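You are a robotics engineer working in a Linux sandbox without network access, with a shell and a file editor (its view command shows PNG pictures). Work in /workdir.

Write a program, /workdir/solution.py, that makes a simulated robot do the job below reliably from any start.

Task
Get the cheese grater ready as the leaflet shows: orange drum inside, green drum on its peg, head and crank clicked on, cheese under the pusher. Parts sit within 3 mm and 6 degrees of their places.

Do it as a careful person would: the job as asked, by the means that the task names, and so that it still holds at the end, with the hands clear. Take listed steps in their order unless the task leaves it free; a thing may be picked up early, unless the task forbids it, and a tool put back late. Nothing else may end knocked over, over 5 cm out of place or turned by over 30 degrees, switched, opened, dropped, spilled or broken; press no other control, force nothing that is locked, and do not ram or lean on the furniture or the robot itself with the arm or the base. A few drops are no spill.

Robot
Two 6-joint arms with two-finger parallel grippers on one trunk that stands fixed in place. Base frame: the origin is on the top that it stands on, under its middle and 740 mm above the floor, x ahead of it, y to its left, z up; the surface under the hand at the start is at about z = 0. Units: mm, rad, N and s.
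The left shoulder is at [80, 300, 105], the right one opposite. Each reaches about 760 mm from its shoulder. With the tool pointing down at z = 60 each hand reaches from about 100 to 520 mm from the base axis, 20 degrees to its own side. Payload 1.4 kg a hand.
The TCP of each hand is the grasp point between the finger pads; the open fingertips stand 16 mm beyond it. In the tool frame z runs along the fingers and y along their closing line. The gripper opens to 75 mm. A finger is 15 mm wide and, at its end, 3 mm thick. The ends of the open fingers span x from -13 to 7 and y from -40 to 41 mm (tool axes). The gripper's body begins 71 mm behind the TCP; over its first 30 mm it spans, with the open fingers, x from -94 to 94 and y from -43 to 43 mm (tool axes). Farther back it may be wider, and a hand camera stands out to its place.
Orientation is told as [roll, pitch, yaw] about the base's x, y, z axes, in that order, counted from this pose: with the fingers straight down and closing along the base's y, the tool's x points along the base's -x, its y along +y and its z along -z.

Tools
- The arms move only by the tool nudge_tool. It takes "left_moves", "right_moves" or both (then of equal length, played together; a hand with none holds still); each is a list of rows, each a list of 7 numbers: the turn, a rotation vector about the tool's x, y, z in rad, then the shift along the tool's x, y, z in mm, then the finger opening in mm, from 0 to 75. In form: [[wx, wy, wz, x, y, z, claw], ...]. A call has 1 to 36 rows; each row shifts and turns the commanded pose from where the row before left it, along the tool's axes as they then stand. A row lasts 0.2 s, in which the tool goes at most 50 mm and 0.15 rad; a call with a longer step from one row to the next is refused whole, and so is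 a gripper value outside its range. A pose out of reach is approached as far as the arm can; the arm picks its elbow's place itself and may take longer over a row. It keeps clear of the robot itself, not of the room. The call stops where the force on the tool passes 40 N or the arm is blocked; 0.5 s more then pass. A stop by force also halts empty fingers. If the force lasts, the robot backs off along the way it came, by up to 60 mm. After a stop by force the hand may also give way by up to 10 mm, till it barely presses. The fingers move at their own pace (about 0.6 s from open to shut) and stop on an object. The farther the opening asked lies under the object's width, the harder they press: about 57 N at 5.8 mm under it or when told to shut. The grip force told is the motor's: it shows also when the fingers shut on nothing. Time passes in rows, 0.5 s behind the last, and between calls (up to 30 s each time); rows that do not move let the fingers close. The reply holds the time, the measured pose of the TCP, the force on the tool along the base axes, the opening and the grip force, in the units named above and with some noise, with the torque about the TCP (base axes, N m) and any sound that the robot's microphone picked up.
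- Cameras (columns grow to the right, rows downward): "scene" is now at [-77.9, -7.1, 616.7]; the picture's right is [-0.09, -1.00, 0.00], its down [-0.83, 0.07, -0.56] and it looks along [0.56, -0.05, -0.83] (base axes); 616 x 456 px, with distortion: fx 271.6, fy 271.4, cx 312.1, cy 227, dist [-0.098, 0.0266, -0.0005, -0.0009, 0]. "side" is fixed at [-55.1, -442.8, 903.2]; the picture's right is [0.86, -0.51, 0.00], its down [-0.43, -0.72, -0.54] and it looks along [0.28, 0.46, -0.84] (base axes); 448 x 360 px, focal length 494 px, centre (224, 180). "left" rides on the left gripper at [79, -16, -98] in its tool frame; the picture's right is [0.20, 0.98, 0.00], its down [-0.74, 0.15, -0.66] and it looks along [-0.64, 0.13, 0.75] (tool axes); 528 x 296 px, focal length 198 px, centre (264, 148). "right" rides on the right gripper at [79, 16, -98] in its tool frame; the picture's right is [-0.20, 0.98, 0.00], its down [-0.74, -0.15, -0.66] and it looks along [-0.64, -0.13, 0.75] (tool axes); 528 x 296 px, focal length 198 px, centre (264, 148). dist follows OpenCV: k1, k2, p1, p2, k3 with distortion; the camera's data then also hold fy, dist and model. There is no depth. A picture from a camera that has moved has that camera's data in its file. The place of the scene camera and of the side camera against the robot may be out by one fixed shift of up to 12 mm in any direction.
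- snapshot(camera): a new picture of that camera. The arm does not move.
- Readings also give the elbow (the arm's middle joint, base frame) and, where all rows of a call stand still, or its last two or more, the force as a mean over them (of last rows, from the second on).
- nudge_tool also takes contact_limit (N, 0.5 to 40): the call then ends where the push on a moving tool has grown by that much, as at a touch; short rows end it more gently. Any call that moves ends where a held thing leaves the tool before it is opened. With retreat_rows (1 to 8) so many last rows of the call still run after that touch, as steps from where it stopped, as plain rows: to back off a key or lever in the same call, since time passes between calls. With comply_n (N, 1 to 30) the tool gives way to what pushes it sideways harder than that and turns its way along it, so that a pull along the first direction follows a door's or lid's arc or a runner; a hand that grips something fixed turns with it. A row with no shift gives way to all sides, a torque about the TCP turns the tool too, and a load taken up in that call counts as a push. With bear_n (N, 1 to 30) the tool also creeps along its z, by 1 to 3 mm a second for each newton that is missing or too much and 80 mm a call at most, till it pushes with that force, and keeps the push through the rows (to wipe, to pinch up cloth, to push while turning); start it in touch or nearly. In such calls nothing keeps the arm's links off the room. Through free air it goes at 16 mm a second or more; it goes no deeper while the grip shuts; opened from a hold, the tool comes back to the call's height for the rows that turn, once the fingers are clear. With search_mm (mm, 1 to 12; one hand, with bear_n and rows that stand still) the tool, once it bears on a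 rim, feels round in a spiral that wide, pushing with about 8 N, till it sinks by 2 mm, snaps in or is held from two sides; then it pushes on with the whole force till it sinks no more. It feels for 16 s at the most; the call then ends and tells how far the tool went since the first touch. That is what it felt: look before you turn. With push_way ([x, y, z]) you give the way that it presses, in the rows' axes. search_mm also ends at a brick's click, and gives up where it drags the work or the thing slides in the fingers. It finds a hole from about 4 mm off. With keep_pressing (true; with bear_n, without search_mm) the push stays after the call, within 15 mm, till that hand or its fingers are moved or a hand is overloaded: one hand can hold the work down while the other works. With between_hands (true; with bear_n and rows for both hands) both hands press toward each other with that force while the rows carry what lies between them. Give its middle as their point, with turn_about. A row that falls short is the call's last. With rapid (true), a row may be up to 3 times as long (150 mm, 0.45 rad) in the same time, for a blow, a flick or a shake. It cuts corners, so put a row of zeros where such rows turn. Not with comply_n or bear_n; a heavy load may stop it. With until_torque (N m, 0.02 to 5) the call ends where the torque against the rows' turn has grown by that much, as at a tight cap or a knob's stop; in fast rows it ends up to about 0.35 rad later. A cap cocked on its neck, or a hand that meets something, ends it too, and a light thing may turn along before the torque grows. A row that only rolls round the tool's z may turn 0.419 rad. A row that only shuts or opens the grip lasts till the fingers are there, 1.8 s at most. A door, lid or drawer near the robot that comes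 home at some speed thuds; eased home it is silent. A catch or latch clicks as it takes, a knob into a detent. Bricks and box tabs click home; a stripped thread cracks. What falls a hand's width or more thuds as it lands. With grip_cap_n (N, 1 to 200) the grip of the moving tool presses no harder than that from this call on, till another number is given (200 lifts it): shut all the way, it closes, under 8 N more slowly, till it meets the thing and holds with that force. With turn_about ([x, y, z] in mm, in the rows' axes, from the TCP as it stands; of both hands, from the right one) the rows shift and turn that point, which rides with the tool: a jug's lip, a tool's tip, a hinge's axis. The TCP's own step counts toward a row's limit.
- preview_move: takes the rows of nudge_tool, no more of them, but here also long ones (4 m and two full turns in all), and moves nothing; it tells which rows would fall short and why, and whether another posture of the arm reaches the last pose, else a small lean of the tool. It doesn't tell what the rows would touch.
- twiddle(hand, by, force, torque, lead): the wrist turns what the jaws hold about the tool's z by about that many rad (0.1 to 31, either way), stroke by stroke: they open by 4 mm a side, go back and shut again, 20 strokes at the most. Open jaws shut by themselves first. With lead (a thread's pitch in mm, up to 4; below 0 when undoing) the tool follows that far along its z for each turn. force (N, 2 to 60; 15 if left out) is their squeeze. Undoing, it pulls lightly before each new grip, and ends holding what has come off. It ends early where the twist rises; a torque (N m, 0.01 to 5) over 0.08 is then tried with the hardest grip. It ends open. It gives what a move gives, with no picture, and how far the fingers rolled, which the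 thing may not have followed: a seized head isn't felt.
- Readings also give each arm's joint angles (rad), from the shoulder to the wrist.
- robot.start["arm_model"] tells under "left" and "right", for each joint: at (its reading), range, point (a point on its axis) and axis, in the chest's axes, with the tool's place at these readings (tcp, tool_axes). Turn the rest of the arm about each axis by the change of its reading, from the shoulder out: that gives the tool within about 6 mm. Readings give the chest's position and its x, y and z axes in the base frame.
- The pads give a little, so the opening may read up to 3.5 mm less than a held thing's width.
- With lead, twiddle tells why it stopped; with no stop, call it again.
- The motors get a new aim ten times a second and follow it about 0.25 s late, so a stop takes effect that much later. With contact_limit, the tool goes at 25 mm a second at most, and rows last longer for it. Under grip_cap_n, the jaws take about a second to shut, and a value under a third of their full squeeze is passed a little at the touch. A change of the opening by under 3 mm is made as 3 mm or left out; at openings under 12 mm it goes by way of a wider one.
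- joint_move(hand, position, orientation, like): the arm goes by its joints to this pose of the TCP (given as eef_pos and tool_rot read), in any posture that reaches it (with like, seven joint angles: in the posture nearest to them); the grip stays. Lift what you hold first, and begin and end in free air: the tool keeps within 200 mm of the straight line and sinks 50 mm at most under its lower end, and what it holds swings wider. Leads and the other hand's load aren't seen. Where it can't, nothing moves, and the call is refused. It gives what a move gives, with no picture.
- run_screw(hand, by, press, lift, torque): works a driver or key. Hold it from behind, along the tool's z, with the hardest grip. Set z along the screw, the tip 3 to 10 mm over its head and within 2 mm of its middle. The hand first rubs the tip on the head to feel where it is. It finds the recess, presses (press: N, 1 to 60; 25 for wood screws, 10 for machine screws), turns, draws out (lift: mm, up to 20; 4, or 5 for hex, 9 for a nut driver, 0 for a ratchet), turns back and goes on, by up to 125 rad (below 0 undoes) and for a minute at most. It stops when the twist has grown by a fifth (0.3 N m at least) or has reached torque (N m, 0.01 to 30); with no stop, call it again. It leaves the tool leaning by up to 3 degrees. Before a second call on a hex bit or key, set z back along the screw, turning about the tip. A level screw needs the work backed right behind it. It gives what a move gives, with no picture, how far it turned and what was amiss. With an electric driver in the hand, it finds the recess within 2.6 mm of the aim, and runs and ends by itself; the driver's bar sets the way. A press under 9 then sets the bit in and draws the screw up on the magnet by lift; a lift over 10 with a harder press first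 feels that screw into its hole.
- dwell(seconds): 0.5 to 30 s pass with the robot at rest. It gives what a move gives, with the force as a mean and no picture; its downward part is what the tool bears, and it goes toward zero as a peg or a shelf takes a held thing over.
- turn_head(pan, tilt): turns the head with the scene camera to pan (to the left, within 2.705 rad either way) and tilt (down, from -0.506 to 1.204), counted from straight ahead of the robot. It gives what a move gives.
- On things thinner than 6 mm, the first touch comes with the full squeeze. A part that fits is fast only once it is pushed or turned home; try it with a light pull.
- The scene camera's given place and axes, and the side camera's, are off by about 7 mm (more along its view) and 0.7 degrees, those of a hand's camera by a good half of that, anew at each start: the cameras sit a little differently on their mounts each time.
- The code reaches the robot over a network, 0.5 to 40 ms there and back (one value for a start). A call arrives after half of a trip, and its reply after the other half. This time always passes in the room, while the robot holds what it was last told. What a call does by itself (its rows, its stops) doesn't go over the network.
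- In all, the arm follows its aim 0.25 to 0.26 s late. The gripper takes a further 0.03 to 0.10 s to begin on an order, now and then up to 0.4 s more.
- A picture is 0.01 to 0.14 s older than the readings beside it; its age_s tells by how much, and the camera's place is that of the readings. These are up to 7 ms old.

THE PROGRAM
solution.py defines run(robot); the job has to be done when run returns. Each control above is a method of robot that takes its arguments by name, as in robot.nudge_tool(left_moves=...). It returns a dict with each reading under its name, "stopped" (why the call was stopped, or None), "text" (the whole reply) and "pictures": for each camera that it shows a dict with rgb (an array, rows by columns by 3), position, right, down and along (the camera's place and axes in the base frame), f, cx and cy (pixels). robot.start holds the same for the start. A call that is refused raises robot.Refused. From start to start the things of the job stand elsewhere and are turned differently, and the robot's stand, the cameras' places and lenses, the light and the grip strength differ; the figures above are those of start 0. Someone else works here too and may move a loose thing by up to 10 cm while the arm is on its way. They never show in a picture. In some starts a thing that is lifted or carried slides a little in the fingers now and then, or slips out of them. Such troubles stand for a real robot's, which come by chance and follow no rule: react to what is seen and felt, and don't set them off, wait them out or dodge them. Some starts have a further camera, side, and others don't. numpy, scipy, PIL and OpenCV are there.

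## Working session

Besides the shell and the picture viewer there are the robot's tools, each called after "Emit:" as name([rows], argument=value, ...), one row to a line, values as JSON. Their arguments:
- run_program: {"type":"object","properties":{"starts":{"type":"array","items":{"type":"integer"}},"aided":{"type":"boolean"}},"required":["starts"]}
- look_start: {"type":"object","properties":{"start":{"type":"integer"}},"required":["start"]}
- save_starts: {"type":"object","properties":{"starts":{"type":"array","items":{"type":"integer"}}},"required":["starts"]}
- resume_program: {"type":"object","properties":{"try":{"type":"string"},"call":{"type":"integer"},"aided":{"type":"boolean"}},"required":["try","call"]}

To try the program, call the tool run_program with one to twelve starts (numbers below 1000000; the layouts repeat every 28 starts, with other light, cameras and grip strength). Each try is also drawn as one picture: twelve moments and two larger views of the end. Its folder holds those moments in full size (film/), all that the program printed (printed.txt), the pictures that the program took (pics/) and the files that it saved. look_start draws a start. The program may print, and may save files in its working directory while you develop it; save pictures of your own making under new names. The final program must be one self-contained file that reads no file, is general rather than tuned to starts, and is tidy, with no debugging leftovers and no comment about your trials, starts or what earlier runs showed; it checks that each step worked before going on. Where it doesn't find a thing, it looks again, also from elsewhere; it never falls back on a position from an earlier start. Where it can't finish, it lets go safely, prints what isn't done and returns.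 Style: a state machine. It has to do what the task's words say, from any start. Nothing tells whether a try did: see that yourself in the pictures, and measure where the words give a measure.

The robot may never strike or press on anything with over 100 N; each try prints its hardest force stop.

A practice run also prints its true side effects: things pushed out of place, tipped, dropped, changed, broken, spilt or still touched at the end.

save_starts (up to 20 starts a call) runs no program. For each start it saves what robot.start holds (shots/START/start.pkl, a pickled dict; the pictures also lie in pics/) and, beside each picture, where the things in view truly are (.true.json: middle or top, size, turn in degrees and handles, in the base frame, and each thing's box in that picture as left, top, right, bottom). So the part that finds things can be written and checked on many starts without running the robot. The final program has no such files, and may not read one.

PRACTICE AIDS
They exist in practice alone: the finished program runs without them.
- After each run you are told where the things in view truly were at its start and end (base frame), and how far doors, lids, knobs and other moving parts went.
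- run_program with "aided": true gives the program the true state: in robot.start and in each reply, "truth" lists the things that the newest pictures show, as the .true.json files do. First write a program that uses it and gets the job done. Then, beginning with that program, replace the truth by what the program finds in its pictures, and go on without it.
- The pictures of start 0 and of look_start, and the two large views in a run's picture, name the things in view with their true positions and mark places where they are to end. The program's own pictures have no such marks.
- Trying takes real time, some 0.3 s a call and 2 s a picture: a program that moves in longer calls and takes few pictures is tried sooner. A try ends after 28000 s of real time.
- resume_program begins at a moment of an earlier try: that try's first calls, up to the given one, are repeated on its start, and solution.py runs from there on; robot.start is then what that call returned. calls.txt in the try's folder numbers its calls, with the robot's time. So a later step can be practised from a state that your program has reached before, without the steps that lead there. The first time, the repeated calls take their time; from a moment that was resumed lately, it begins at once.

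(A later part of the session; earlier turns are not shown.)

```bash
cd /workdir; cat p/00_head.py p/20_shapes.py
```

```text
"""Sets up the rotary cheese grater with two arms.

The parts' shapes are fitted to the camera pictures, together with the arms' own errors. A planner picks hands, grips
and paths, and a state machine (Job, at the end) works through the leaflet's steps, checking each before it goes on.
Units are mm, rad and N; a pose is a 4 x 4 matrix.
"""

import math
from collections import namedtuple
from contextlib import suppress
from copy import copy, deepcopy
from functools import lru_cache
from itertools import islice
from operator import attrgetter

import cv2
import numpy as np
from scipy import ndimage
from scipy.sparse.csgraph import dijkstra
from scipy.spatial.transform import Rotation

# ---------------------------------------------------------------- shapes

RED, GREEN, ORANGE, YELLOW, WHITE, GREY, WOOD, BEECH, PAPER, BLACK = range(10)


def circle(radius, z, n=32):
    return apply(all_round(n), (radius, 0, z))


def rectangle(length, width, z, corner=0.0):
    arc, a, b = np.linspace(0, 1, 6 if corner else 1), length / 2 - corner, width / 2 - corner
    return np.array([(x + corner * math.cos(angle), y + corner * math.sin(angle), z)
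                     for k, (x, y) in enumerate(((a, b), (-a, b), (-a, -b), (a, -b)))
                     for angle in (k + arc) * math.pi / 2])


def lathe(profile, colour, T=SAME, n=32):
    return [apply(T, circle(r, z, n)) for r, z in profile], colour


def stack(profile, colour, T=SAME, corner=0.0):
    return [apply(T, rectangle(a, b, z, corner)) for a, b, z in profile], colour


def block(length, width, low, high, radius, colour):
    """A box with rounded edges."""
    insets, rises = np.array([2, 0.6, 0]) * radius, np.array([0, 0.3, 1]) * radius
    profile = zip(np.r_[insets, insets[::-1]], np.r_[low + rises, high - rises[::-1]])
    return stack([(length - inset, width - inset, z) for inset, z in profile], colour, corner=radius)


class Mesh:
    """Solids, each lofted through a list of rings, with the edges that can show in a picture."""

    def __init__(self, *lofts):
        vertices, faces, colours = [], [], []
        for rings, colour in lofts:
            n, first, looped = len(rings[0]), len(vertices), np.allclose(rings[0], rings[-1])
            bands = colour if isinstance(colour, list) else [colour] * (len(rings) - 1)
            count = len(rings) - looped
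            vertices += list(np.concatenate(rings[:count]))
            for k, band in enumerate(bands):
                low, high = first + k * n, first + (k + 1) % count * n
                for i in range(n):
                    j = (i + 1) % n
                    faces += [(low + i, low + j, high + j), (low + i, high + j, high + i)]
                    colours += [band, band]
            last = len(vertices) - n
            for i in range(1, 1 if looped else n - 1):
                faces += [(first, first + i + 1, first + i), (last, last + i, last + i + 1)]
                colours += [bands[0], bands[-1]]
        self.vertices, self.faces, self.colours = np.array(vertices), np.array(faces), np.array(colours)
        self.corners = self.vertices[self.faces]
        spans = cross(self.corners[:, 1] - self.corners[:, 0], self.corners[:, 2] - self.corners[:, 0])
        self.areas, self.normals = norm(spans) / 2, unit(spans)
        self.offsets = (self.normals * self.corners[:, 0]).sum(1)
        owner = {(f[i], f[(i + 1) % 3]): k for k, f in enumerate(faces) for i in range(3)}
        edges = np.array([(a, b, k, owner[b, a]) for (a, b), k in owner.items() if a < b])
        bend = (self.normals[edges[:, 2]] * self.normals[edges[:, 3]]).sum(1)
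        painted = self.colours[edges[:, 2]] != self.colours[edges[:, 3]]
        keep = (bend < 0.999) | painted
        self.edges, self.sharp = edges[keep], ((bend < 0.5) | painted)[keep]
        self.half = np.ptp(self.vertices, axis=0) / 2
        self.centre = self.vertices.min(0) + self.half
        self.radius = norm(self.vertices - self.centre).max()

    def facing(self, eye):
        return self.normals @ eye > self.offsets

    def edge_samples(self, eye, spacing):
        """Points along the outlines and creases seen from eye, their directions and faces, and which are outline."""
        front = self.facing(eye)
        f0, f1 = front[self.edges[:, 2]], front[self.edges[:, 3]]
        use = (f0 != f1) | (f0 & self.sharp)
        edges = np.where(f0[use, None], self.edges[use], self.edges[use][:, [1, 0, 3, 2]])
        a, b = self.vertices[edges[:, 0]], self.vertices[edges[:, 1]]
        arcs = angle_between(a - eye, b - eye) + 1e-9
        ends = np.cumsum(arcs)
        marks = np.arange(spacing / 2, arcs.sum() - 1e-6, spacing)
        k = np.searchsorted(ends, marks)
        points = b[k] + (a - b)[k] * ((ends[k] - marks) / arcs[k])[:, None]
        return points, unit(b - a)[k], edges[k, 2], (f0 != f1)[use][k]

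    def surface_samples(self, n):
        """Points spread evenly over the surface, and their faces."""
        faces = pick_evenly(self.areas, n)
        shares = np.random.default_rng(0).dirichlet(np.ones(3), n)
        return (self.corners[faces] * shares[:, :, None]).sum(1), faces

    def hides(self, eye, points):
        """Which points lie behind the mesh as seen from eye."""
        rays, middle = points - eye, self.centre - eye
        near = (norm(cross(unit(rays), middle)) < self.radius) & (norm(rays) > norm(middle) - self.radius)
        if near.any():
            a, b, c = np.swapaxes(self.corners[self.facing(eye)] - eye, 0, 1)
            planes = np.stack([cross(b, c), cross(c, a), cross(a, b)])
            shares = np.float32(planes / ((planes[0] * a).sum(1)[:, None] - 1e-9)) @ np.float32(rays[near].T)
            near[near] = ((shares.min(0) > 0) & (shares.sum(0) > 1 + 1.2 / norm(rays[near]))).any(0)
        return near


class Prism:
    """Obstacle: an upright rounded rectangle that may taper or be hollow."""

    def __init__(self, length, width, low, high, T=SAME, corner=0.0, taper=0.0, wall=0.0):
        self.pose = T @ shift(0, 0, (low + high) / 2)
        self.half = np.array([length / 2 - corner, width / 2 - corner, (high - low) / 2])
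        self.corner, self.taper, self.wall = corner, taper, wall

    def distance(self, T, points):
        x, y, z = apply(inv(T @ self.pose), points).T
        side = self.beyond(abs(x) - self.half[0], abs(y) - self.half[1]) - self.corner
        side -= self.taper * np.clip(z, -self.half[2], self.half[2])
        if self.wall:
            side = abs(side + self.wall / 2) - self.wall / 2
        return self.beyond(side, abs(z) - self.half[2])

    @staticmethod
    def beyond(a, b):
        return np.where((a > 0) & (b > 0), np.sqrt(a * a + b * b), np.maximum(a, b))


def cylinder(radius, low, high, T=SAME, **more):
    return Prism(2 * radius, 2 * radius, low, high, T, radius, **more)


# ---------------------------------------------------------------- the robot's own shape

OPEN = 75.0
CAMERA = {hand: shift(78.66, -16.29 * s, -97.9 - 0.5 * s) @ turn("z", (90 - 11.71 * s) * DEG) @ turn("x", -41.05 * DEG)
          for hand, s in SIDE.items()}
# A finger's sections along the tool's z: z, least x, most x, thickness, set-back of its inner face.
FINGER = np.array([(-73, -90.5, 6, 18.4, 5), (-61, -90.5, 6, 18.4, 5), (-55, -67.8, 6.8, 21.1, 2.8),
                   (-40, -49, 8.2, 15.2, 1.4), (-20, -33.1, 8, 7.4, 0.6), (0, -14.2, 7.5, 4.4, -0.7),
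                   (16, -2.8, 4.7, 3, 0.2)])


@lru_cache(maxsize=64)
def gripper_mesh(opening):
    fingers = [([rectangle(b - a, t, z) + ((a + b) / 2, s * ((opening + t) / 2 + back), 0)
                 for z, a, b, t, back in FINGER], BLACK) for s in (1, -1)]
    return Mesh(*fingers, stack([(92, 86, -92), (92, 86, -70)], BLACK, shift(-44, 0, 0)),
                lathe([(33, -195), (33, -92)], BLACK, shift(-44, 0, 0), 12))


def ball_row(a, b, n):
    return np.linspace(a, b, n)


def finger_balls():
    balls = []
    for z, n in ((14, 2), (7, 3), (-1, 3), (-11, 3), (-22, 4), (-35, 4), (-49, 4), (-66, 5)):
        low, high, thick, back = (np.interp(z, FINGER[:, 0], FINGER[:, k]) for k in range(1, 5))
        r = thick / 2
        balls += [(x, back + r, z, r + (14 - z) / 25) for x in np.linspace(low + r, high - r, n)]
    return np.array(balls)


FINGER_BALLS = finger_balls()
PALM_BALLS = np.vstack([np.c_[grid((-78, -44, -10), (-30, 0, 30), (-85,)), np.full(9, 19)],
                        ball_row((-44, 0, -120, 38), (-44, 0, -180, 38), 3)])
ARM_BALLS = {1: np.vstack([(0, -12, 5, 52), (0, 12, 5, 52), ball_row((0, 0, 60, 42), (0, 0, 200, 42), 4),
                           (0, 0, 258, 52)]),
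             2: np.vstack([ball_row((70, 0, 60, 38), (240, 0, 60, 42), 5), (15, 0, 52, 52)]),
             3: np.array([(40, 0, -38, 38), (66, 0, -70, 44)], float)}
TRUNK_BALLS = np.vstack([(0, 0, 20, 66), (0, 0, 60, 62), ball_row((-8, 0, 110, 32), (-170, 0, 560, 32), 12),
                         *[(60, 300 * s, z, 48) for s in (1, -1) for z in (15, 55)]])
ARM_FOOT = Prism(88, 218, 0, 65)


def hand_balls(hand, opening):
    """Balls (x, y, z, radius) that cover the gripper and its camera, in the tool's frame, for one or many openings."""
    camera = ball_row((0, 0, -128, 18), (*apply(CAMERA[hand], (0, 0, -10)), 21), 4)
    balls = np.vstack([FINGER_BALLS, FINGER_BALLS * (1, -1, 1, 1), PALM_BALLS, camera])
    sides = np.repeat([0.5, -0.5, 0], [len(FINGER_BALLS), len(FINGER_BALLS), len(PALM_BALLS) + len(camera)])
    return balls + np.multiply.outer(opening, np.outer(sides, (0, 1, 0, 0)))


def robot_balls(hand, q, in_tool):
    """Centres and radii of the balls that cover an arm; those of the upper arm come first, those in the tool last."""
    frames = link_frames(hand, q)
    groups = {**ARM_BALLS, 5: in_tool}
    return (np.concatenate([apply(frames[link], balls[..., :3]) for link, balls in groups.items()], axis=-2),
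            np.concatenate([balls[(0,) * (balls.ndim - 2)][:, 3] for balls in groups.values()]))


# ---------------------------------------------------------------- the grater's parts

Grip = namedtuple("Grip", "pose width opening cost")


def grips(point, closing, width, tilts, way=-Z, pad=6.0, gap=11.0, cost=0.0):
    """Tool poses that pinch a part at a point: coming along `way`, tilted about the closing line, either way round."""
    found = []
    for y in (unit(closing), -unit(closing)):
        T = shift(point)
        T[:3, :3] = np.column_stack([unit(cross(y, way)), y, cross(unit(cross(y, way)), y)])
        found += [Grip(T @ turn("y", tilt * DEG) @ shift(0, 0, -pad), width, min(OPEN, width + 2 * gap),
                       cost + 0.4 * min(1, (tilt / 90) ** 2)) for tilt in tilts]
    return found


class Shape:
    """A part as cameras and planner know it: its twins (turns that leave it the same), rests and grips."""

    def __init__(self, mesh, prisms, twins=SAME[None], rests=(SAME,), holds=(), weight=0.0, solid=None, squeeze=200):
        self.mesh, self.solid, self.prisms, self.twins, self.weight = mesh, solid or mesh, prisms, twins, weight
        self.squeeze = squeeze
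        self.round = len(twins) > 4 and np.allclose(twins[:, 2, 2], 1)
        self.rests = [self.laid(R) for R in rests]
        self.leans = [self.laid(turn("x", 0.8) @ R) for R in all_round(math.ceil(4 / len(twins)))]
        self.points = self.spread(np.vstack([mesh.vertices, mesh.surface_samples(300)[0]]), 48)
        self.grips = []
        for grip in filter(self.fits, holds):
            if all(abs(twins @ grip.pose - other.pose).max((1, 2)).min() > 0.01 for other in self.grips):
                self.grips.append(grip)

    def laid(self, R):
        """The part turned by R, its middle over the origin and its lowest point on z = 0."""
        return shift(*-apply(R, self.mesh.centre)[:2], -self.bottom(R)) @ R

    def bottom(self, T):
        return apply(T, self.mesh.vertices)[:, 2].min()

    def spread(self, points, n):
        chosen, gaps = [], norm(points - self.mesh.centre)
        for _ in range(n):
            chosen.append(points[gaps.argmax()])
            gaps = np.minimum(gaps, norm(points - chosen[-1]))
        return np.array(chosen)

    def fits(self, grip):
        balls = hand_balls("left", grip.opening)
        return (self.distance(SAME, apply(grip.pose, balls[:, :3])) - balls[:, 3]).min() > 3

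    def distance(self, T, points):
        return np.min([prism.distance(T, points) for prism in self.prisms], axis=0)

    def twin_near(self, T, other):
        """Of the poses that look the same as T, the one nearest to another pose."""
        if self.round:
            D = inv(T) @ other
            return T @ turn("z", math.atan2(D[1, 0] - D[0, 1], D[0, 0] + D[1, 1]))
        twins = T @ self.twins
        return twins[(twins[:, :3, :3] * other[:3, :3]).sum((1, 2)).argmax()]

    def mismatch(self, T, other):
        """How far the middle is off and by what angle the part is turned."""
        return (norm(apply(T, self.mesh.centre) - apply(other, self.mesh.centre)),
                norm(to_step(inv(self.twin_near(T, other)) @ other)[:3]))


BOARD_TOP, PLATE_TOP, POST_TOP, HOPPER_TOP = 12.0, 18.0, 85.4, 141.0
POST, PEG, RING = shift(40.1, -35.3, 0), shift(35.2, 53.1, 0), shift(-48.3, -35.4, 0)
HOPPER, BARREL = shift(7.2, 0, 0), shift(0, 0, 59.2) @ turn("y", math.pi / 2)


def stand_shape():
    """A plate on a pad, with the head's post, the spare drum's peg and the cup's ring. It is carried by the post."""
    top = PLATE_TOP + 0.05
    mesh = Mesh(stack([(100, 80, 0), (100, 80, 3.95)], GREY),
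                stack([(200, 180, 4), (200, 180, PLATE_TOP - 2.4), (195.2, 175.2, PLATE_TOP)], RED, corner=25.5),
                lathe([(29.6, top), (24, POST_TOP)], RED, POST),
                stack([(29.5, 17.6, POST_TOP + 0.05), (29.5, 17.6, 108)], WHITE, POST),
                lathe([(22.5, top), (22.5, 32.3), (18.5, 40.2)], WHITE, PEG),
                lathe([(40, top), (40, 22), (39, 23), (37.2, 23), (37.2, top), (40, top)], RED, RING))
    prisms = [Prism(200, 180, 0, PLATE_TOP + 2, corner=25), cylinder(27.5, 0, POST_TOP, POST, taper=-0.081),
              Prism(30, 18, POST_TOP, 108, POST), cylinder(22.5, 0, 40.5, PEG)]
    holds = [grip for off, tilt in grid(np.arange(-75, 91, 15) * DEG, (-15, 0, 15))
             for grip in grips(apply(POST, 72 * Z), apply(turn("z", off), POST[:3, 3]), 51, [tilt], gap=12,
                               cost=12 * math.sin(off) ** 2 + abs(tilt) / 5)]
    return Shape(mesh, prisms, holds=holds, weight=13.0)


def head_shape():
    """A level barrel, open toward -x, between the hopper above and the socket for the post below."""
    def saddle(length, width, z=None, side=1):
        ys = np.linspace(-width / 2, width / 2, 7)
        return np.array([(7.2 + s * length / 2, s * y, 59.2 + side * math.sqrt(31.8 ** 2 - y * y) if z is None else z)
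                         for s in (1, -1) for y in ys])

    hopper = [saddle(51.1, 44.9), saddle(51.1, 44.9, HOPPER_TOP), saddle(46.1, 39.9, HOPPER_TOP), saddle(46.1, 39.9)]
    foot = [saddle(44, 33.7, 0), saddle(44, 33.7, side=-1), saddle(31, 19, side=-1), saddle(31, 19, 0)]
    barrel = [(8.3, 43), (8.3, 38), (27.9, 38), (27.9, -40), (30, -43), (32, -43), (32, 43), (8.3, 43)]
    mesh = Mesh((hopper + hopper[:1], RED), (foot + foot[:1], RED), lathe(barrel, RED, BARREL))
    prisms = [Prism(44, 34, 0, 40, HOPPER), cylinder(32, -43, 43, BARREL),
              Prism(51.1, 44.9, 80, HOPPER_TOP, HOPPER, wall=2.5)]
    tilts = range(-100, 101, 10)
    holds = grips((7.2, 0, 120), Y, 44.9, tilts, pad=2) + grips((7.2, 0, 120), X, 51.1, tilts, pad=2)
    holds += grips((7.2, 0, 104), Y, 44.9, (-110, -90, -70, 70, 90, 110), cost=1)
    holds += grips((7.2, 0, 14), Y, 35, (-150, -130, -110, -90, -70, 70, 90, 110, 130, 150), cost=1)
    holds += [grip for s in (1, -1) for grip in grips((25 * s, 0, 59.2), Y, 64, range(-60, 61, 20), -s * X, cost=2)]
    holds += grips((7.2, 0, 12), X, 45, (-150, -130, -110, 110, 130, 150), cost=1)
    rests = [SAME, turn("y", 90 * DEG), turn("y", -90 * DEG), turn("x", 87 * DEG), turn("x", -87 * DEG),
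             turn("x", math.pi)]
    return Shape(mesh, prisms, rests=rests, holds=holds, weight=1.5)


def drum_shape(colour):
    """A drum standing on its open end, with its axle on top."""
    profile = [(24, 85), (24, 15.5), (24, 0), (29.1, 0), (29.1, 15.5), (27.3, 15.5), (27.3, 89.3), (27.6, 92.3),
               (25, 95), (7.6, 95), (7.6, 105.3)]
    mesh = Mesh(lathe(profile, [GREY] + [colour] * 4 + [GREY] + [colour] * 4),
                lathe([(5.7, 105.35), (5.7, 119.6), (4.3, 121)], WHITE, n=12))
    tilts = range(-100, 101, 10)
    holds = grips((0, 0, 76), Y, 54.4, tilts) + grips((0, 0, 55), Y, 54.4, tilts)
    holds += grips((0, 0, 109), Y, 13, (-90, -65, -40, 40, 65, 90), gap=9, cost=8)
    if colour == ORANGE:
        holds += grips((0, 0, 3), Y, 58, (-65, -58, -52, -45, 45, 52, 58, 65), Z, pad=8, cost=0.3)
    return Shape(mesh, [cylinder(28.5, 0, 92.6), cylinder(7.8, 92.6, 121)], all_round(24), [SAME, turn("x", 91 * DEG)],
                 holds, weight=0.9)


def cup_shape():
    mesh = Mesh(lathe([(35.8, 0), (44.5, 58), (41.7, 58), (33, 3)], WHITE))
    prisms = [cylinder(40.2, 0, 58, taper=0.15, wall=3), cylinder(36, 0, 3)]
    holds = grips((41.2, 0, 45), (1, 0, -0.15), 4.5, range(-75, 76, 15), gap=13)
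    holds += grips((30, 0, 29), Z, 58, (-15, 0, 15), -X, cost=1)
    return Shape(mesh, prisms, all_round(24), [SAME, turn("x", 81.4 * DEG), turn("x", math.pi)], holds, weight=0.5,
                 solid=Mesh(lathe([(35.8, 0), (44.5, 58)], WHITE)))


def pusher_shape():
    mesh = Mesh(block(43.2, 37.8, 0.3, 60, 1.5, WHITE), block(52, 46, 51, 64, 3.3, WHITE))
    tilts = range(-100, 101, 10)
    holds = grips((0, 0, 58), Y, 46, tilts, pad=4) + grips((0, 0, 58), X, 52, tilts, pad=4)
    for y, width, way in ((X, 42.8, Y), (Y, 37.8, X), (Z, 64, Y)):
        holds += grips((0, 0, 32), y, width, range(-180, 180, 15), way, gap=7, cost=1)
    rests = [SAME, turn("x", 85.5 * DEG), turn("y", 85 * DEG), turn("x", math.pi)]
    return Shape(mesh, [Prism(43, 38, 0, 53), Prism(52, 46, 53, 64)], all_round(2), rests, holds, weight=0.5)


def crank_shape():
    """The hub, whose socket faces down, and the arm with its knob."""
    knob = shift(65.3, 0, 0)
    mesh = Mesh(lathe([(6, 14), (6, 0), (13, 0), (13, 19.3)], WHITE, n=24),
                stack([(66, 16.9, 0), (66, 16.9, 6.9)], WHITE, shift(42, 0, 0)),
                lathe([(7.8, 6.95), (10.8, 12), (10.8, 41), (7.8, 46)], RED, knob, 16))
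    prisms = [cylinder(13, 0, 19.3), Prism(75, 17, 0, 7, shift(37.5, 0, 0)), cylinder(11, 0, 46, knob)]
    holds = [grip for T in all_round(12)[:6] for grip in grips((0, 0, 11.5), T[:3, 1], 26, range(-48, 49, 12), pad=9)]
    knob_hidden = [grip.pose[0, 0] < 0 and abs(grip.pose[0, 1]) > 0.1 for grip in holds]
    holds = [grip._replace(cost=grip.cost + 5 * hidden) for grip, hidden in zip(holds, knob_hidden)]
    holds += [grip for y in (X, Y) for grip in grips((65.3, 0, 28), y, 21.6, range(-135, 136, 15), pad=9, cost=1.0)]
    holds += grips((42, 0, 3.5), Y, 17, range(-40, 41, 20), Z, pad=9)
    rests = [SAME, turn("x", 90 * DEG), turn("x", -90 * DEG), turn("y", -159 * DEG)]
    return Shape(mesh, prisms, rests=rests, holds=holds, weight=0.3)


def cheese_shape():
    twins = np.tile(SAME, (24, 1, 1))
    twins[:, :3, :3] = Rotation.create_group("O").as_matrix()
    return Shape(Mesh(block(36, 36, 0, 36, 2, YELLOW)), [Prism(36, 36, 0, 36)], about((0, 0, 18), twins),
                 holds=grips((0, 0, 31), Y, 36, range(-60, 61, 10), pad=10), weight=0.5, squeeze=3)


def leaflet_shape():
    slope = shift(0, -96, 2) @ turn("x", 60 * DEG) @ shift(0, 156, 0)
    return Shape(Mesh(stack([(422, 313, -3), (422, 313, 0)], PAPER, slope)), [Prism(440, 330, -170, 8, slope)],
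                 solid=Mesh(stack([(420, 190, 0), (420, 190, 1)], PAPER)))


def board_shape():
    rim = [(680, 240, 6), (720, 280, 6), (720, 280, BOARD_TOP), (680, 240, BOARD_TOP), (680, 240, 6)]
    return Shape(Mesh(stack([(720, 280, 0), (720, 280, BOARD_TOP)], BEECH)), [Prism(720, 280, -20, BOARD_TOP)],
                 all_round(2), solid=Mesh(stack(rim, BEECH)))


SHAPES = {"stand": stand_shape(), "green drum": drum_shape(GREEN), "board": board_shape(),
          "orange drum": drum_shape(ORANGE), "head": head_shape(), "cheese": cheese_shape(), "leaflet": leaflet_shape(),
          "cup": cup_shape(), "crank": crank_shape(), "pusher": pusher_shape()}
SCENERY = ("board", "leaflet")
# Turns after which a part looks the same from afar, but not from close by.
LOOKALIKES = {"pusher": [turn("z", 90 * DEG)]}

# Where each part belongs, in the leaflet's order: on which part, its pose there, the way out (in that part's axes), its
# own point that goes in first, how far it slides in, from how much farther out it comes straight, how far short of its
# place it is let go, how far short it may be left, the push that seats it, and how well it has to be aimed.
Seat = namedtuple("Seat", "host pose out tip depth lead short near push slack")
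SEATS = {"cup": Seat("stand", RING @ shift(0, 0, 18), Z, (0, 0, 0), 8, 25, 0, 3.5, 3, 1.5),
         "green drum": Seat("stand", PEG @ shift(0, 0, 18), Z, (0, 0, 0), 23, 25, 0, 3.5, 6, 1.5),
         "head": Seat("stand", POST @ shift(0, 0, POST_TOP) @ inv(HOPPER), Z, (7.2, 0, 0), 23, 25, 0, 3, 30, 1.0),
         "orange drum": Seat("head", BARREL @ shift(0, 0, -59), -X, (0, 0, 92.6), 77, 45, 0, 7, 4, 1.5),
         "crank": Seat("head", BARREL @ shift(0, 0, 47.2), X, (0, 0, 0), 16, 25, 0, 3, 28, 1.0),
         "cheese": Seat("head", HOPPER @ shift(-0.6, 0, 84.5), Z, (0, 0, 0), 56.5, 25, 40.5, 12, 0, 1.2),
         "pusher": Seat("head", HOPPER @ shift(0, 0, 120.5), Z, (0, 0, 0), 20.5, 25, 3, 3.5, 0, 1.0)}
# The parts that click on, each with the part that has to be held against the push.
CLICK_ON = {"head": None, "crank": "orange drum"}
```

```bash
cd /workdir && cat p/65_plans.py
```

```text
# ---------------------------------------------------------------- choosing hands, grips and resting places

STAND_OFF, LIFT, REGRASP_COST = 60.0, 45.0, 3.0
BACK = shift(0, 0, -STAND_OFF)

# One pick and place: the part's poses at both ends are the twins that go with the grip.
Move = namedtuple("Move", "name hand grip source target seated cost")


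def shortfall(value, least, ample):
    """0 from ample upward, rising to 1 at the least that will do, and endless below that."""
    return np.where(value < least, np.inf, np.clip((ample - value) / (ample - least), 0, 1) ** 2)


def place_of(world, name):
    return world.pose(SEATS[name].host) @ SEATS[name].pose


def final_place(name, site):
    """A part's pose in the finished grater, with the stand at a site."""
    return site if name == "stand" else final_place(SEATS[name].host, site) @ SEATS[name].pose


def lone_space(world, hand):
    """The space of an arm while the other one is parked."""
    return Space(world, hand, PARKED * MIRROR[OTHER[hand]])


def way_out(name, T):
    """The direction in which a part at pose T leaves its seat."""
    return (T @ inv(SEATS[name].pose))[:3, :3] @ SEATS[name].out


def grip_costs(space, name, poses, seated=False, push=0.0, thorough=True, holds=None):
    """For each pose of a part and each grip, the cost of taking or leaving it there, and the best twin for that."""
    seat, holds = SEATS[name], holds or SHAPES[name].grips
    tools = poses[:, None, None] @ SHAPES[name].twins[:, None] @ np.array([grip.pose for grip in holds])
    costs = np.full(tools.shape[:3], np.inf)
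    out = way_out(name, poses[0]) if seated else Z
    tools = shift(out * seat.short * seated) @ tools
    index = np.nonzero((tools[..., 2, 2] < 0.2) & (joint_room(space.joints(tools)) > 0.04))
    tools, openings = tools[index], np.array([grip.opening for grip in holds])[index[2]]
    travel = seat.depth + seat.lead - seat.short if seated else LIFT
    raised = np.stack([shift(out * travel / 2) @ tools, shift(out * travel) @ tools])
    backed = np.stack([tools @ shift(0, 0, -STAND_OFF / 3), tools @ BACK])
    q = np.vstack([space.joints(tools[None]), space.joints_leaning(backed),
                   space.joints(raised) if seated else space.joints_leaning(raised)])
    cost = 3.5 * shortfall(joint_room(q).min(0), 0.025, 0.25) + 2 * shortfall(q[..., 2].min(0), 0, 1.0)
    cost += np.array([grip.cost for grip in holds])[index[2]] + 0.15 * abs(q[0, :, 5])
    balls = hand_balls(space.hand, openings)
    cost += shortfall((apply(tools, balls[..., :3])[..., 2] - balls[..., 3]).min(1), 0, 1)
    fit = np.flatnonzero(cost < np.inf)
    if thorough and len(fit):
        space = space.but(**{name: shift(out * seat.short * seated) @ poses[0]})
        close, widths = ("board", name, seated and seat.host), np.array([grip.width for grip in holds])[index[2]]
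        room = np.min([space.but(**{name: None}).clearance(q[0, fit], widths[fit], SHAPES),
                       *[space.clearance(each[fit], openings[fit], close) for each in q]], axis=0)
        cost[fit] += 8 * shortfall(room, 0, 28) + 20 * shortfall(room, 0, 6)
        for k in fit if push > 10 else ():
            tip = apply(poses[0], seat.tip)
            give = joint_torques(space.hand, q[0, k], -out * push, tip) / STIFFNESS
            cost[k] += 3 * shortfall(joint_room(q[0, k] + give), 0.02, 0.2) + 2 * norm(give)
            cost[k] += shortfall(-norm(cross(tools[k, :3, 3] - tip, out)), -25, -10)
    costs[index] = cost
    return costs.min(1), costs.argmin(1)


def much_alike(grip, other):
    return norm(to_step(inv(grip.pose) @ other.pose) / spread(0.3, 15)) < 1


def present_grip(world, move):
    """A move's grip as the held part now sits in the fingers."""
    held = inv(world.pose(move.hand)) @ world.pose(move.name)
    return move.grip._replace(pose=inv(SHAPES[move.name].twin_near(held, inv(move.grip.pose))))


def can_still_seat(world, move):
    """Whether the hand has room at the seat, however the part has shifted in its fingers."""
    grip, space, place = present_grip(world, move), lone_space(world, move.hand), place_of(world, move.name)
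    return (much_alike(grip, move.grip)
            or grip_costs(space, move.name, place[None], seated=True, holds=[grip])[0].item() < np.inf)


def footprint(name, T):
    """Discs (x, y, 0, radius) that cover the outline of a thing as seen from above."""
    corners = cv2.convexHull(np.float32(apply(T, SHAPES[name].solid.vertices)[:, :2]))[:, 0]
    sides = zip(corners, np.roll(corners, 1, axis=0))
    outline = np.vstack([np.linspace(a, b, int(norm(b - a) / 15) + 2) for a, b in sides])
    middle = (corners.min(0) + corners.max(0)) / 2
    return np.vstack([np.c_[outline, np.zeros((len(outline), 2))], (*middle, 0, norm(outline - middle).min())])


def resting_places(space, name, track):
    """Poses in which a part could be put down, on the roomiest flat spots that the arms reach well.

    They are clear of the stand's track and of the room that the hands need at its end.
    """
    shape, board = SHAPES[name], space.things["board"]
    keep_clear = [np.c_[apply(T, rectangle(110, 90, 0)), np.full(4, 62)] for T in track[::2]]
    keep_clear += [np.c_[apply(T, ball_row((-150, -35, 0), (130, -35, 0), 4)), np.full(4, 60)] for T in track[-1:]]
    spots = grid(np.arange(170, 531, 15), np.arange(-570, 481, 15), [0])
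    edge = Prism.beyond(*(abs(apply(inv(board), spots)) - SHAPES["board"].mesh.half).T[:2])
    spots[:, 2] = BOARD_TOP * (edge < 0)
    others = space.but(**{name: None, "board": None})
    taken = np.vstack([footprint(other, T) for other, T in others.things.items()] + [TRUNK_BALLS, *keep_clear])
    room = np.minimum(ball_gaps(spots * (1, 1, 0), taken * (1, 1, 0, 1)), (space.walls - 50 - spots[:, :2]).min(1))
    reach, places = np.array([norm(spots - base[:3, 3]) for base in BASE.values()]), []
    for rest in shape.rests:
        points = apply(rest, shape.mesh.vertices)
        radius, foot = norm(points[:, :2]).max(), norm(points[points[:, 2] < BOARD_TOP + 3, :2]).max()
        costs = shortfall(room - radius, 12, 100) + shortfall(abs(edge) - foot, 6, 50) / 5
        costs += abs(reach - 370).min(0) / 300 + shortfall(-edge, -170, -90)
        turns = list(distinct(shape, all_round(12) @ rest, 5, 0.01))
        for k in range(10):
            best = (costs + (k % 2) * reach.max(0) / 200).argmin()
            if costs[best] < np.inf:
                places += [shift(spots[best]) @ T for T in turns]
                costs[norm(spots - spots[best]) < 70] = np.inf
    return np.array(places).reshape(-1, 4, 4)


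def standing_out(world, name):
    """How far a part's leading point is aside of its way into the seat, and how far it still has to go."""
    place = place_of(world, name)
    offset, out = apply(SHAPES[name].twin_near(world.pose(name), place) - place, SEATS[name].tip), way_out(name, place)
    return offset - out * (offset @ out), offset @ out


def in_seat(world, name, margin=0.0):
    """Whether a part sticks in its seat, all the way or not, or stands within a margin before it."""
    if name not in SEATS or not world.local.keys() >= {name, SEATS[name].host}:
        return False
    (aside, out), angle = standing_out(world, name), SHAPES[name].mismatch(world.pose(name), place_of(world, name))[1]
    return norm(aside) < 9 + margin and abs(out) < SEATS[name].depth + 3 * margin and angle < 0.25


def plan_move(world, name, shunned, track=()):
    """The first move of the cheapest chain that takes a part to its seat or, given the stand's track, clear of it."""
    shape, spaces, aside = SHAPES[name], [lone_space(world, hand) for hand in HANDS], len(track) > 0
    seat = final_place(name, track[-1]) if aside else place_of(world, name)
    poses = np.vstack([[shape.twin_near(world.pose(name), seat), seat], resting_places(spaces[0], name, track)])

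    def rate(rows, **how):
        rated = [grip_costs(space, name, poses[rows], **how) for space in spaces]
        costs[rows], twins[rows] = (np.hstack(both) for both in zip(*rated))

    costs = np.full((len(poses), 2 * len(shape.grips)), np.inf)
    twins = np.zeros(costs.shape, int)
    rate([0], seated=in_seat(world, name))
    rate([1], seated=True, push=SEATS[name].push, thorough=not aside)
    for hand, grip in shunned:
        costs[0].reshape(2, -1)[HANDS.index(hand), [much_alike(grip, each) for each in shape.grips]] += 3
    if aside or (costs[0] + costs[1]).min() > costs[0].min() + costs[1].min() + REGRASP_COST:
        for rows in np.array_split(np.arange(2, len(poses)), 10):
            rate(rows, thorough=False)
    goals, rated = np.where(np.arange(len(poses)) == 1, 0, np.inf), {0, 1}
    if aside:
        goals = np.r_[np.inf, np.inf, np.minimum((costs[2:] + costs[1]).min(1), 2 * REGRASP_COST)]
    while True:
        chain, total = cheapest_chain(costs, goals)
        if total == np.inf:
            raise NoWay(f"no way to grip and place the {name}")
        fresh = {row for _, row in chain} - rated
        if not fresh:
            break
        for row in fresh:
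            rate([row])
        rated |= fresh
    column, row = chain[0]
    hand, grip = divmod(column, len(shape.grips))
    ends = [poses[end] @ shape.twins[twins[end, column]] for end in (0, row)]
    return Move(name, HANDS[hand], shape.grips[grip], *ends, row == 1, total)


def cheapest_chain(costs, goals):
    """Grips (columns) and poses (rows) that lead from row 0 to a goal in at most three moves, and their cost."""
    layers = [goals]
    for _ in range(2):
        onward = (costs + (costs + layers[-1][:, None]).min(0)).min(1) + REGRASP_COST
        layers.append(np.minimum(goals, np.r_[np.inf, np.inf, onward[2:]]))
    chain, totals, row = [], [], 0
    for remaining in layers[::-1]:
        options = costs[row] + costs + remaining[:, None]
        row, column = np.unravel_index(options.argmin(), options.shape)
        chain.append((column, row))
        totals.append(options.min())
        if goals[row] == remaining[row]:
            return chain, totals[0]


def hemmed_in(world, todo, site):
    """The parts that will be hard to grip once the grater has grown, at a site, up to their step."""
    spaces, built = [lone_space(world, hand) for hand in HANDS], {"stand": site}
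    for name in todo:
        now, later = (min(grip_costs(space.but(**things), name, world.pose(name)[None])[0].min() for space in spaces)
                      for things in ({}, built))
        if later > now + REGRASP_COST and not in_seat(world, name):
            yield name
        built[name] = final_place(name, site)


def plan_rolling(world, name):
    """A move that sets a part down aslant, so that it rolls from its back onto its side."""
    shape, source, moves = SHAPES[name], world.pose(name), []
    for rolled in source @ about(shape.mesh.centre, turn("x", np.array([0.65, -0.65]))):
        target = shift(0, 0, shape.bottom(source) - shape.bottom(rolled)) @ rolled
        for hand in HANDS:
            costs = sum(grip_costs(lone_space(world, hand), name, T[None])[0][0] for T in (source, target))
            moves.append(Move(name, hand, shape.grips[costs.argmin()], source, target, False, costs.min()))
    best = min(moves, key=attrgetter("cost"))
    if best.cost == np.inf:
        raise NoWay(f"no way to turn the {name} over")
    return best


def plan_or_make_room(world, name, shunned, track=()):
    """A move for a part or, where there is none, one that takes a loose neighbour away from it."""
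    try:
        if name == "crank" and world.pose(name)[2, 2] < -0.7:
            return plan_rolling(world, name)
        return plan_move(world, name, shunned[name], track)
    except NoWay:
        gaps = {other: SHAPES[name].distance(world.pose(name), part_balls(other, world.pose(other))[:, :3]).min()
                for other in SEATS if other != name and not in_seat(world, other)}
        keep_clear = [world.pose(name), *(track if len(track) else [world.pose("stand")])]
        for other in sorted((other for other in gaps if gaps[other] < 120), key=gaps.get):
            with suppress(NoWay):
                return plan_move(world, other, shunned[other], keep_clear)
        raise


def plan_return(world, move):
    """A move that puts a held part back. If it has shifted in the fingers too far for that, it goes to another spot or,
    failing that, is set down aslant."""
    shape, space, grip = SHAPES[move.name], lone_space(world, move.hand), present_grip(world, move)
    spots = resting_places(space, move.name, [world.pose("stand")])
    costs = grip_costs(space, move.name, spots, thorough=False, holds=[grip])[0][:, 0]
    costs += 2 * REGRASP_COST * abs(spots[:, 2, 2] - move.source[2, 2])
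    aslant = [move.source @ from_step(to_step(move.grip.pose @ inv(grip.pose)) * share) for share in (0.3, 0.6, 1)]
    aslant = [shift(0, 0, max(0, shape.bottom(move.source) - shape.bottom(T))) @ T for T in aslant]
    for pose in (move.source, *spots[costs.argsort()[:12]], *aslant):
        cost, twin = (each.item() for each in grip_costs(space, move.name, pose[None], holds=[grip]))
        if cost < np.inf:
            pose = pose @ shape.twins[twin]
            break
    return move._replace(grip=grip, source=pose, target=pose, seated=False)


def plan_brace(world, name, hand):
    """A grip by which a hand can hold a seated part against a push."""
    shape, seat, space = SHAPES[name], place_of(world, name), lone_space(world, hand)
    (costs,), (twins,) = grip_costs(space, name, seat[None], seated=True, push=SEATS["crank"].push)
    if costs.min() == np.inf:
        raise NoWay(f"no way to hold the {name}")
    pose = seat @ shape.twins[twins[costs.argmin()]]
    return Move(name, hand, shape.grips[costs.argmin()], pose, pose, True, costs.min())


def plan_view(world, hand, point, along, busy):
    """Joint angles from which a free hand sees a point from the side, across the directions `along`, or None.

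    `busy` lists the postures that the other arm will take meanwhile.
    """
    space, rng, n = Space(world, hand), np.random.default_rng(0), 6000
    for q in busy:
        space.avoid_other(world, q)
    cameras = np.tile(SAME, (n, 1, 1))
    cameras[:, :3, :3] = Rotation.random(n, rng).as_matrix()
    seen_at = rng.uniform((-0.25, -0.35, 1), (0.25, 0, 1), (n, 3)) * rng.uniform(150, 320, (n, 1))
    cameras = shift(point) @ cameras @ shift(-seen_at)
    q = space.joints(cameras @ inv(CAMERA[hand]))
    q, rays = q[joint_room(q) > 0.1], cameras[joint_room(q) > 0.1, :3, 3] - point
    sight = point + unit(rays)[:, None] * np.linspace(65, norm(rays), 10).T[..., None]
    blocked = np.minimum(space.gaps(sight, 0), ball_gaps(sight, space.balls)).min(1)
    costs = (norm(rays) / 200 + 1.5 * ((unit(rays) @ np.transpose(along)) ** 2).sum(1) + shortfall(blocked, 0, 30)
             + shortfall(space.clearance(q, OPEN), 22, 45) + shortfall(q[:, 2], 0.5, 1.0))
    return q[costs.argmin()] if np.isfinite(costs).any() else None


# ---------------------------------------------------------------- where the stand should be

StandPlan = namedtuple("StandPlan", "move track blockers")
BEST_SITE, SITE_LEEWAY = np.array([310, 0, -103 * DEG]), np.array([80, 65, 12 * DEG])
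STAND_LIFT, TRACK_POSES = 30.0, 19


def site_cost(world, T):
    """How ill a pose of the stand suits the arms, which work on the head from both ends. It must be on the board."""
    corners = apply(inv(world.pose("board")) @ T, rectangle(190, 170, 0))
    if (abs(corners[:, :2]) > SHAPES["board"].mesh.half[:2]).any() or abs(corners[:, 2] - BOARD_TOP).max() > 7:
        return np.inf
    return norm((np.r_[T[:2, 3], heading(T)] - BEST_SITE) / SITE_LEEWAY) ** 2


def stand_tracks(world):
    """Ways over the table from where the stand is to sites that suit, each with the cost of its site."""
    now, t = world.pose("stand"), np.linspace(0, 1, TRACK_POSES)
    offsets = grid(np.linspace(-1, 0.8, 10), np.linspace(-1.2, 0.8, 6), (-0.7, 0, 0.7))
    for x, y, yaw in BEST_SITE + SITE_LEEWAY * offsets:
        site = shift(x, y, BOARD_TOP) @ turn("z", yaw)
        cost = max(site_cost(world, shift(slip, 0, 0) @ site) for slip in (-12, 12))
        for early, late in ((0, 1), (0.5, 1), (0, 0.5)) if cost < 2.2 else ():
            turned, moved = np.interp(t, (early, late), (0, 1)), np.interp(t, (1 - late, 1 - early), (0, 1))
            places = np.c_[now[:2, 3] + np.outer(moved, site[:2, 3] - now[:2, 3]), np.full(len(t), BOARD_TOP)]
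            yield cost, shift(places) @ turn("z", heading(now) + turned * wrap(yaw - heading(now)))


def carrying_costs(space, start, track, most):
    """For each grip, the cost of carrying the stand along a track. Those that cost too much anyway are not checked."""
    holds = SHAPES["stand"].grips
    poses = np.array([grip.pose for grip in holds])[:, None]
    ends, carried = np.array([start, track[-1]]) @ poses, shift(0, 0, STAND_LIFT) @ track @ poses
    q = np.hstack([space.joints(ends), space.joints(carried), space.joints_leaning(ends @ BACK)])
    costs = [grip.cost for grip in holds] + 3.5 * shortfall(joint_room(q).min(1), 0.025, 0.25)
    for k in np.argsort(costs):
        costs[k] += 4 * shortfall(space.clearance(q[k], OPEN).min(), 4, 28) if costs[k] < most else np.inf
        most = min(most, costs[k])
    return costs


def plan_stand(world):
    """How to carry the stand to a good site, or else half of the way, and which parts have to make way first."""
    shape, options = SHAPES["stand"], []
    loose = sorted((name for name in SEATS if not in_seat(world, name)), key=lambda name: -SHAPES[name].mesh.radius)
    outlines = {name: footprint(name, world.pose(name)) for name in loose}
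    outlines["fixed"] = np.vstack([TRUNK_BALLS[TRUNK_BALLS[:, 2] < 100], footprint("leaflet", world.pose("leaflet"))])

    def gap_to_plate(T, discs):
        return (shape.prisms[0].distance(T, discs[:, :3] * (1, 1, 0) + 20 * Z) - discs[:, 3]).min()

    for cost, track in stand_tracks(world):
        gaps = {name: np.array([gap_to_plate(T, discs) for T in track]) for name, discs in outlines.items()}
        blockers = [name for name, gap in gaps.items() if gap.min() < min(14, gap[0] - 1) or gap[-1] < 25]
        if "fixed" not in blockers:
            cramped = sum(shortfall(gap[1:].min(), -50, 60) for name, gap in gaps.items() if name not in blockers)
            options.append((cost + cramped + 2 * len(blockers), len(options), track, blockers))
    for length in (TRACK_POSES, TRACK_POSES // 2):
        best, least = None, np.inf
        for cost, _, track, blockers in sorted(options)[:12]:
            for hand in HANDS if site_cost(world, track[length - 1]) < np.inf else ():
                space = lone_space(world, hand).but(stand=None, **dict.fromkeys(blockers))
                costs = cost + carrying_costs(space, world.pose("stand"), track[:length], least - cost)
                if costs.min() < least:
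                    least, grip = costs.min(), shape.grips[costs.argmin()]
                    move = Move("stand", hand, grip, world.pose("stand"), track[length - 1], False, least)
                    best = StandPlan(move, track[:length], blockers)
        if best:
            return best
    raise NoWay("no way to move the stand")
```

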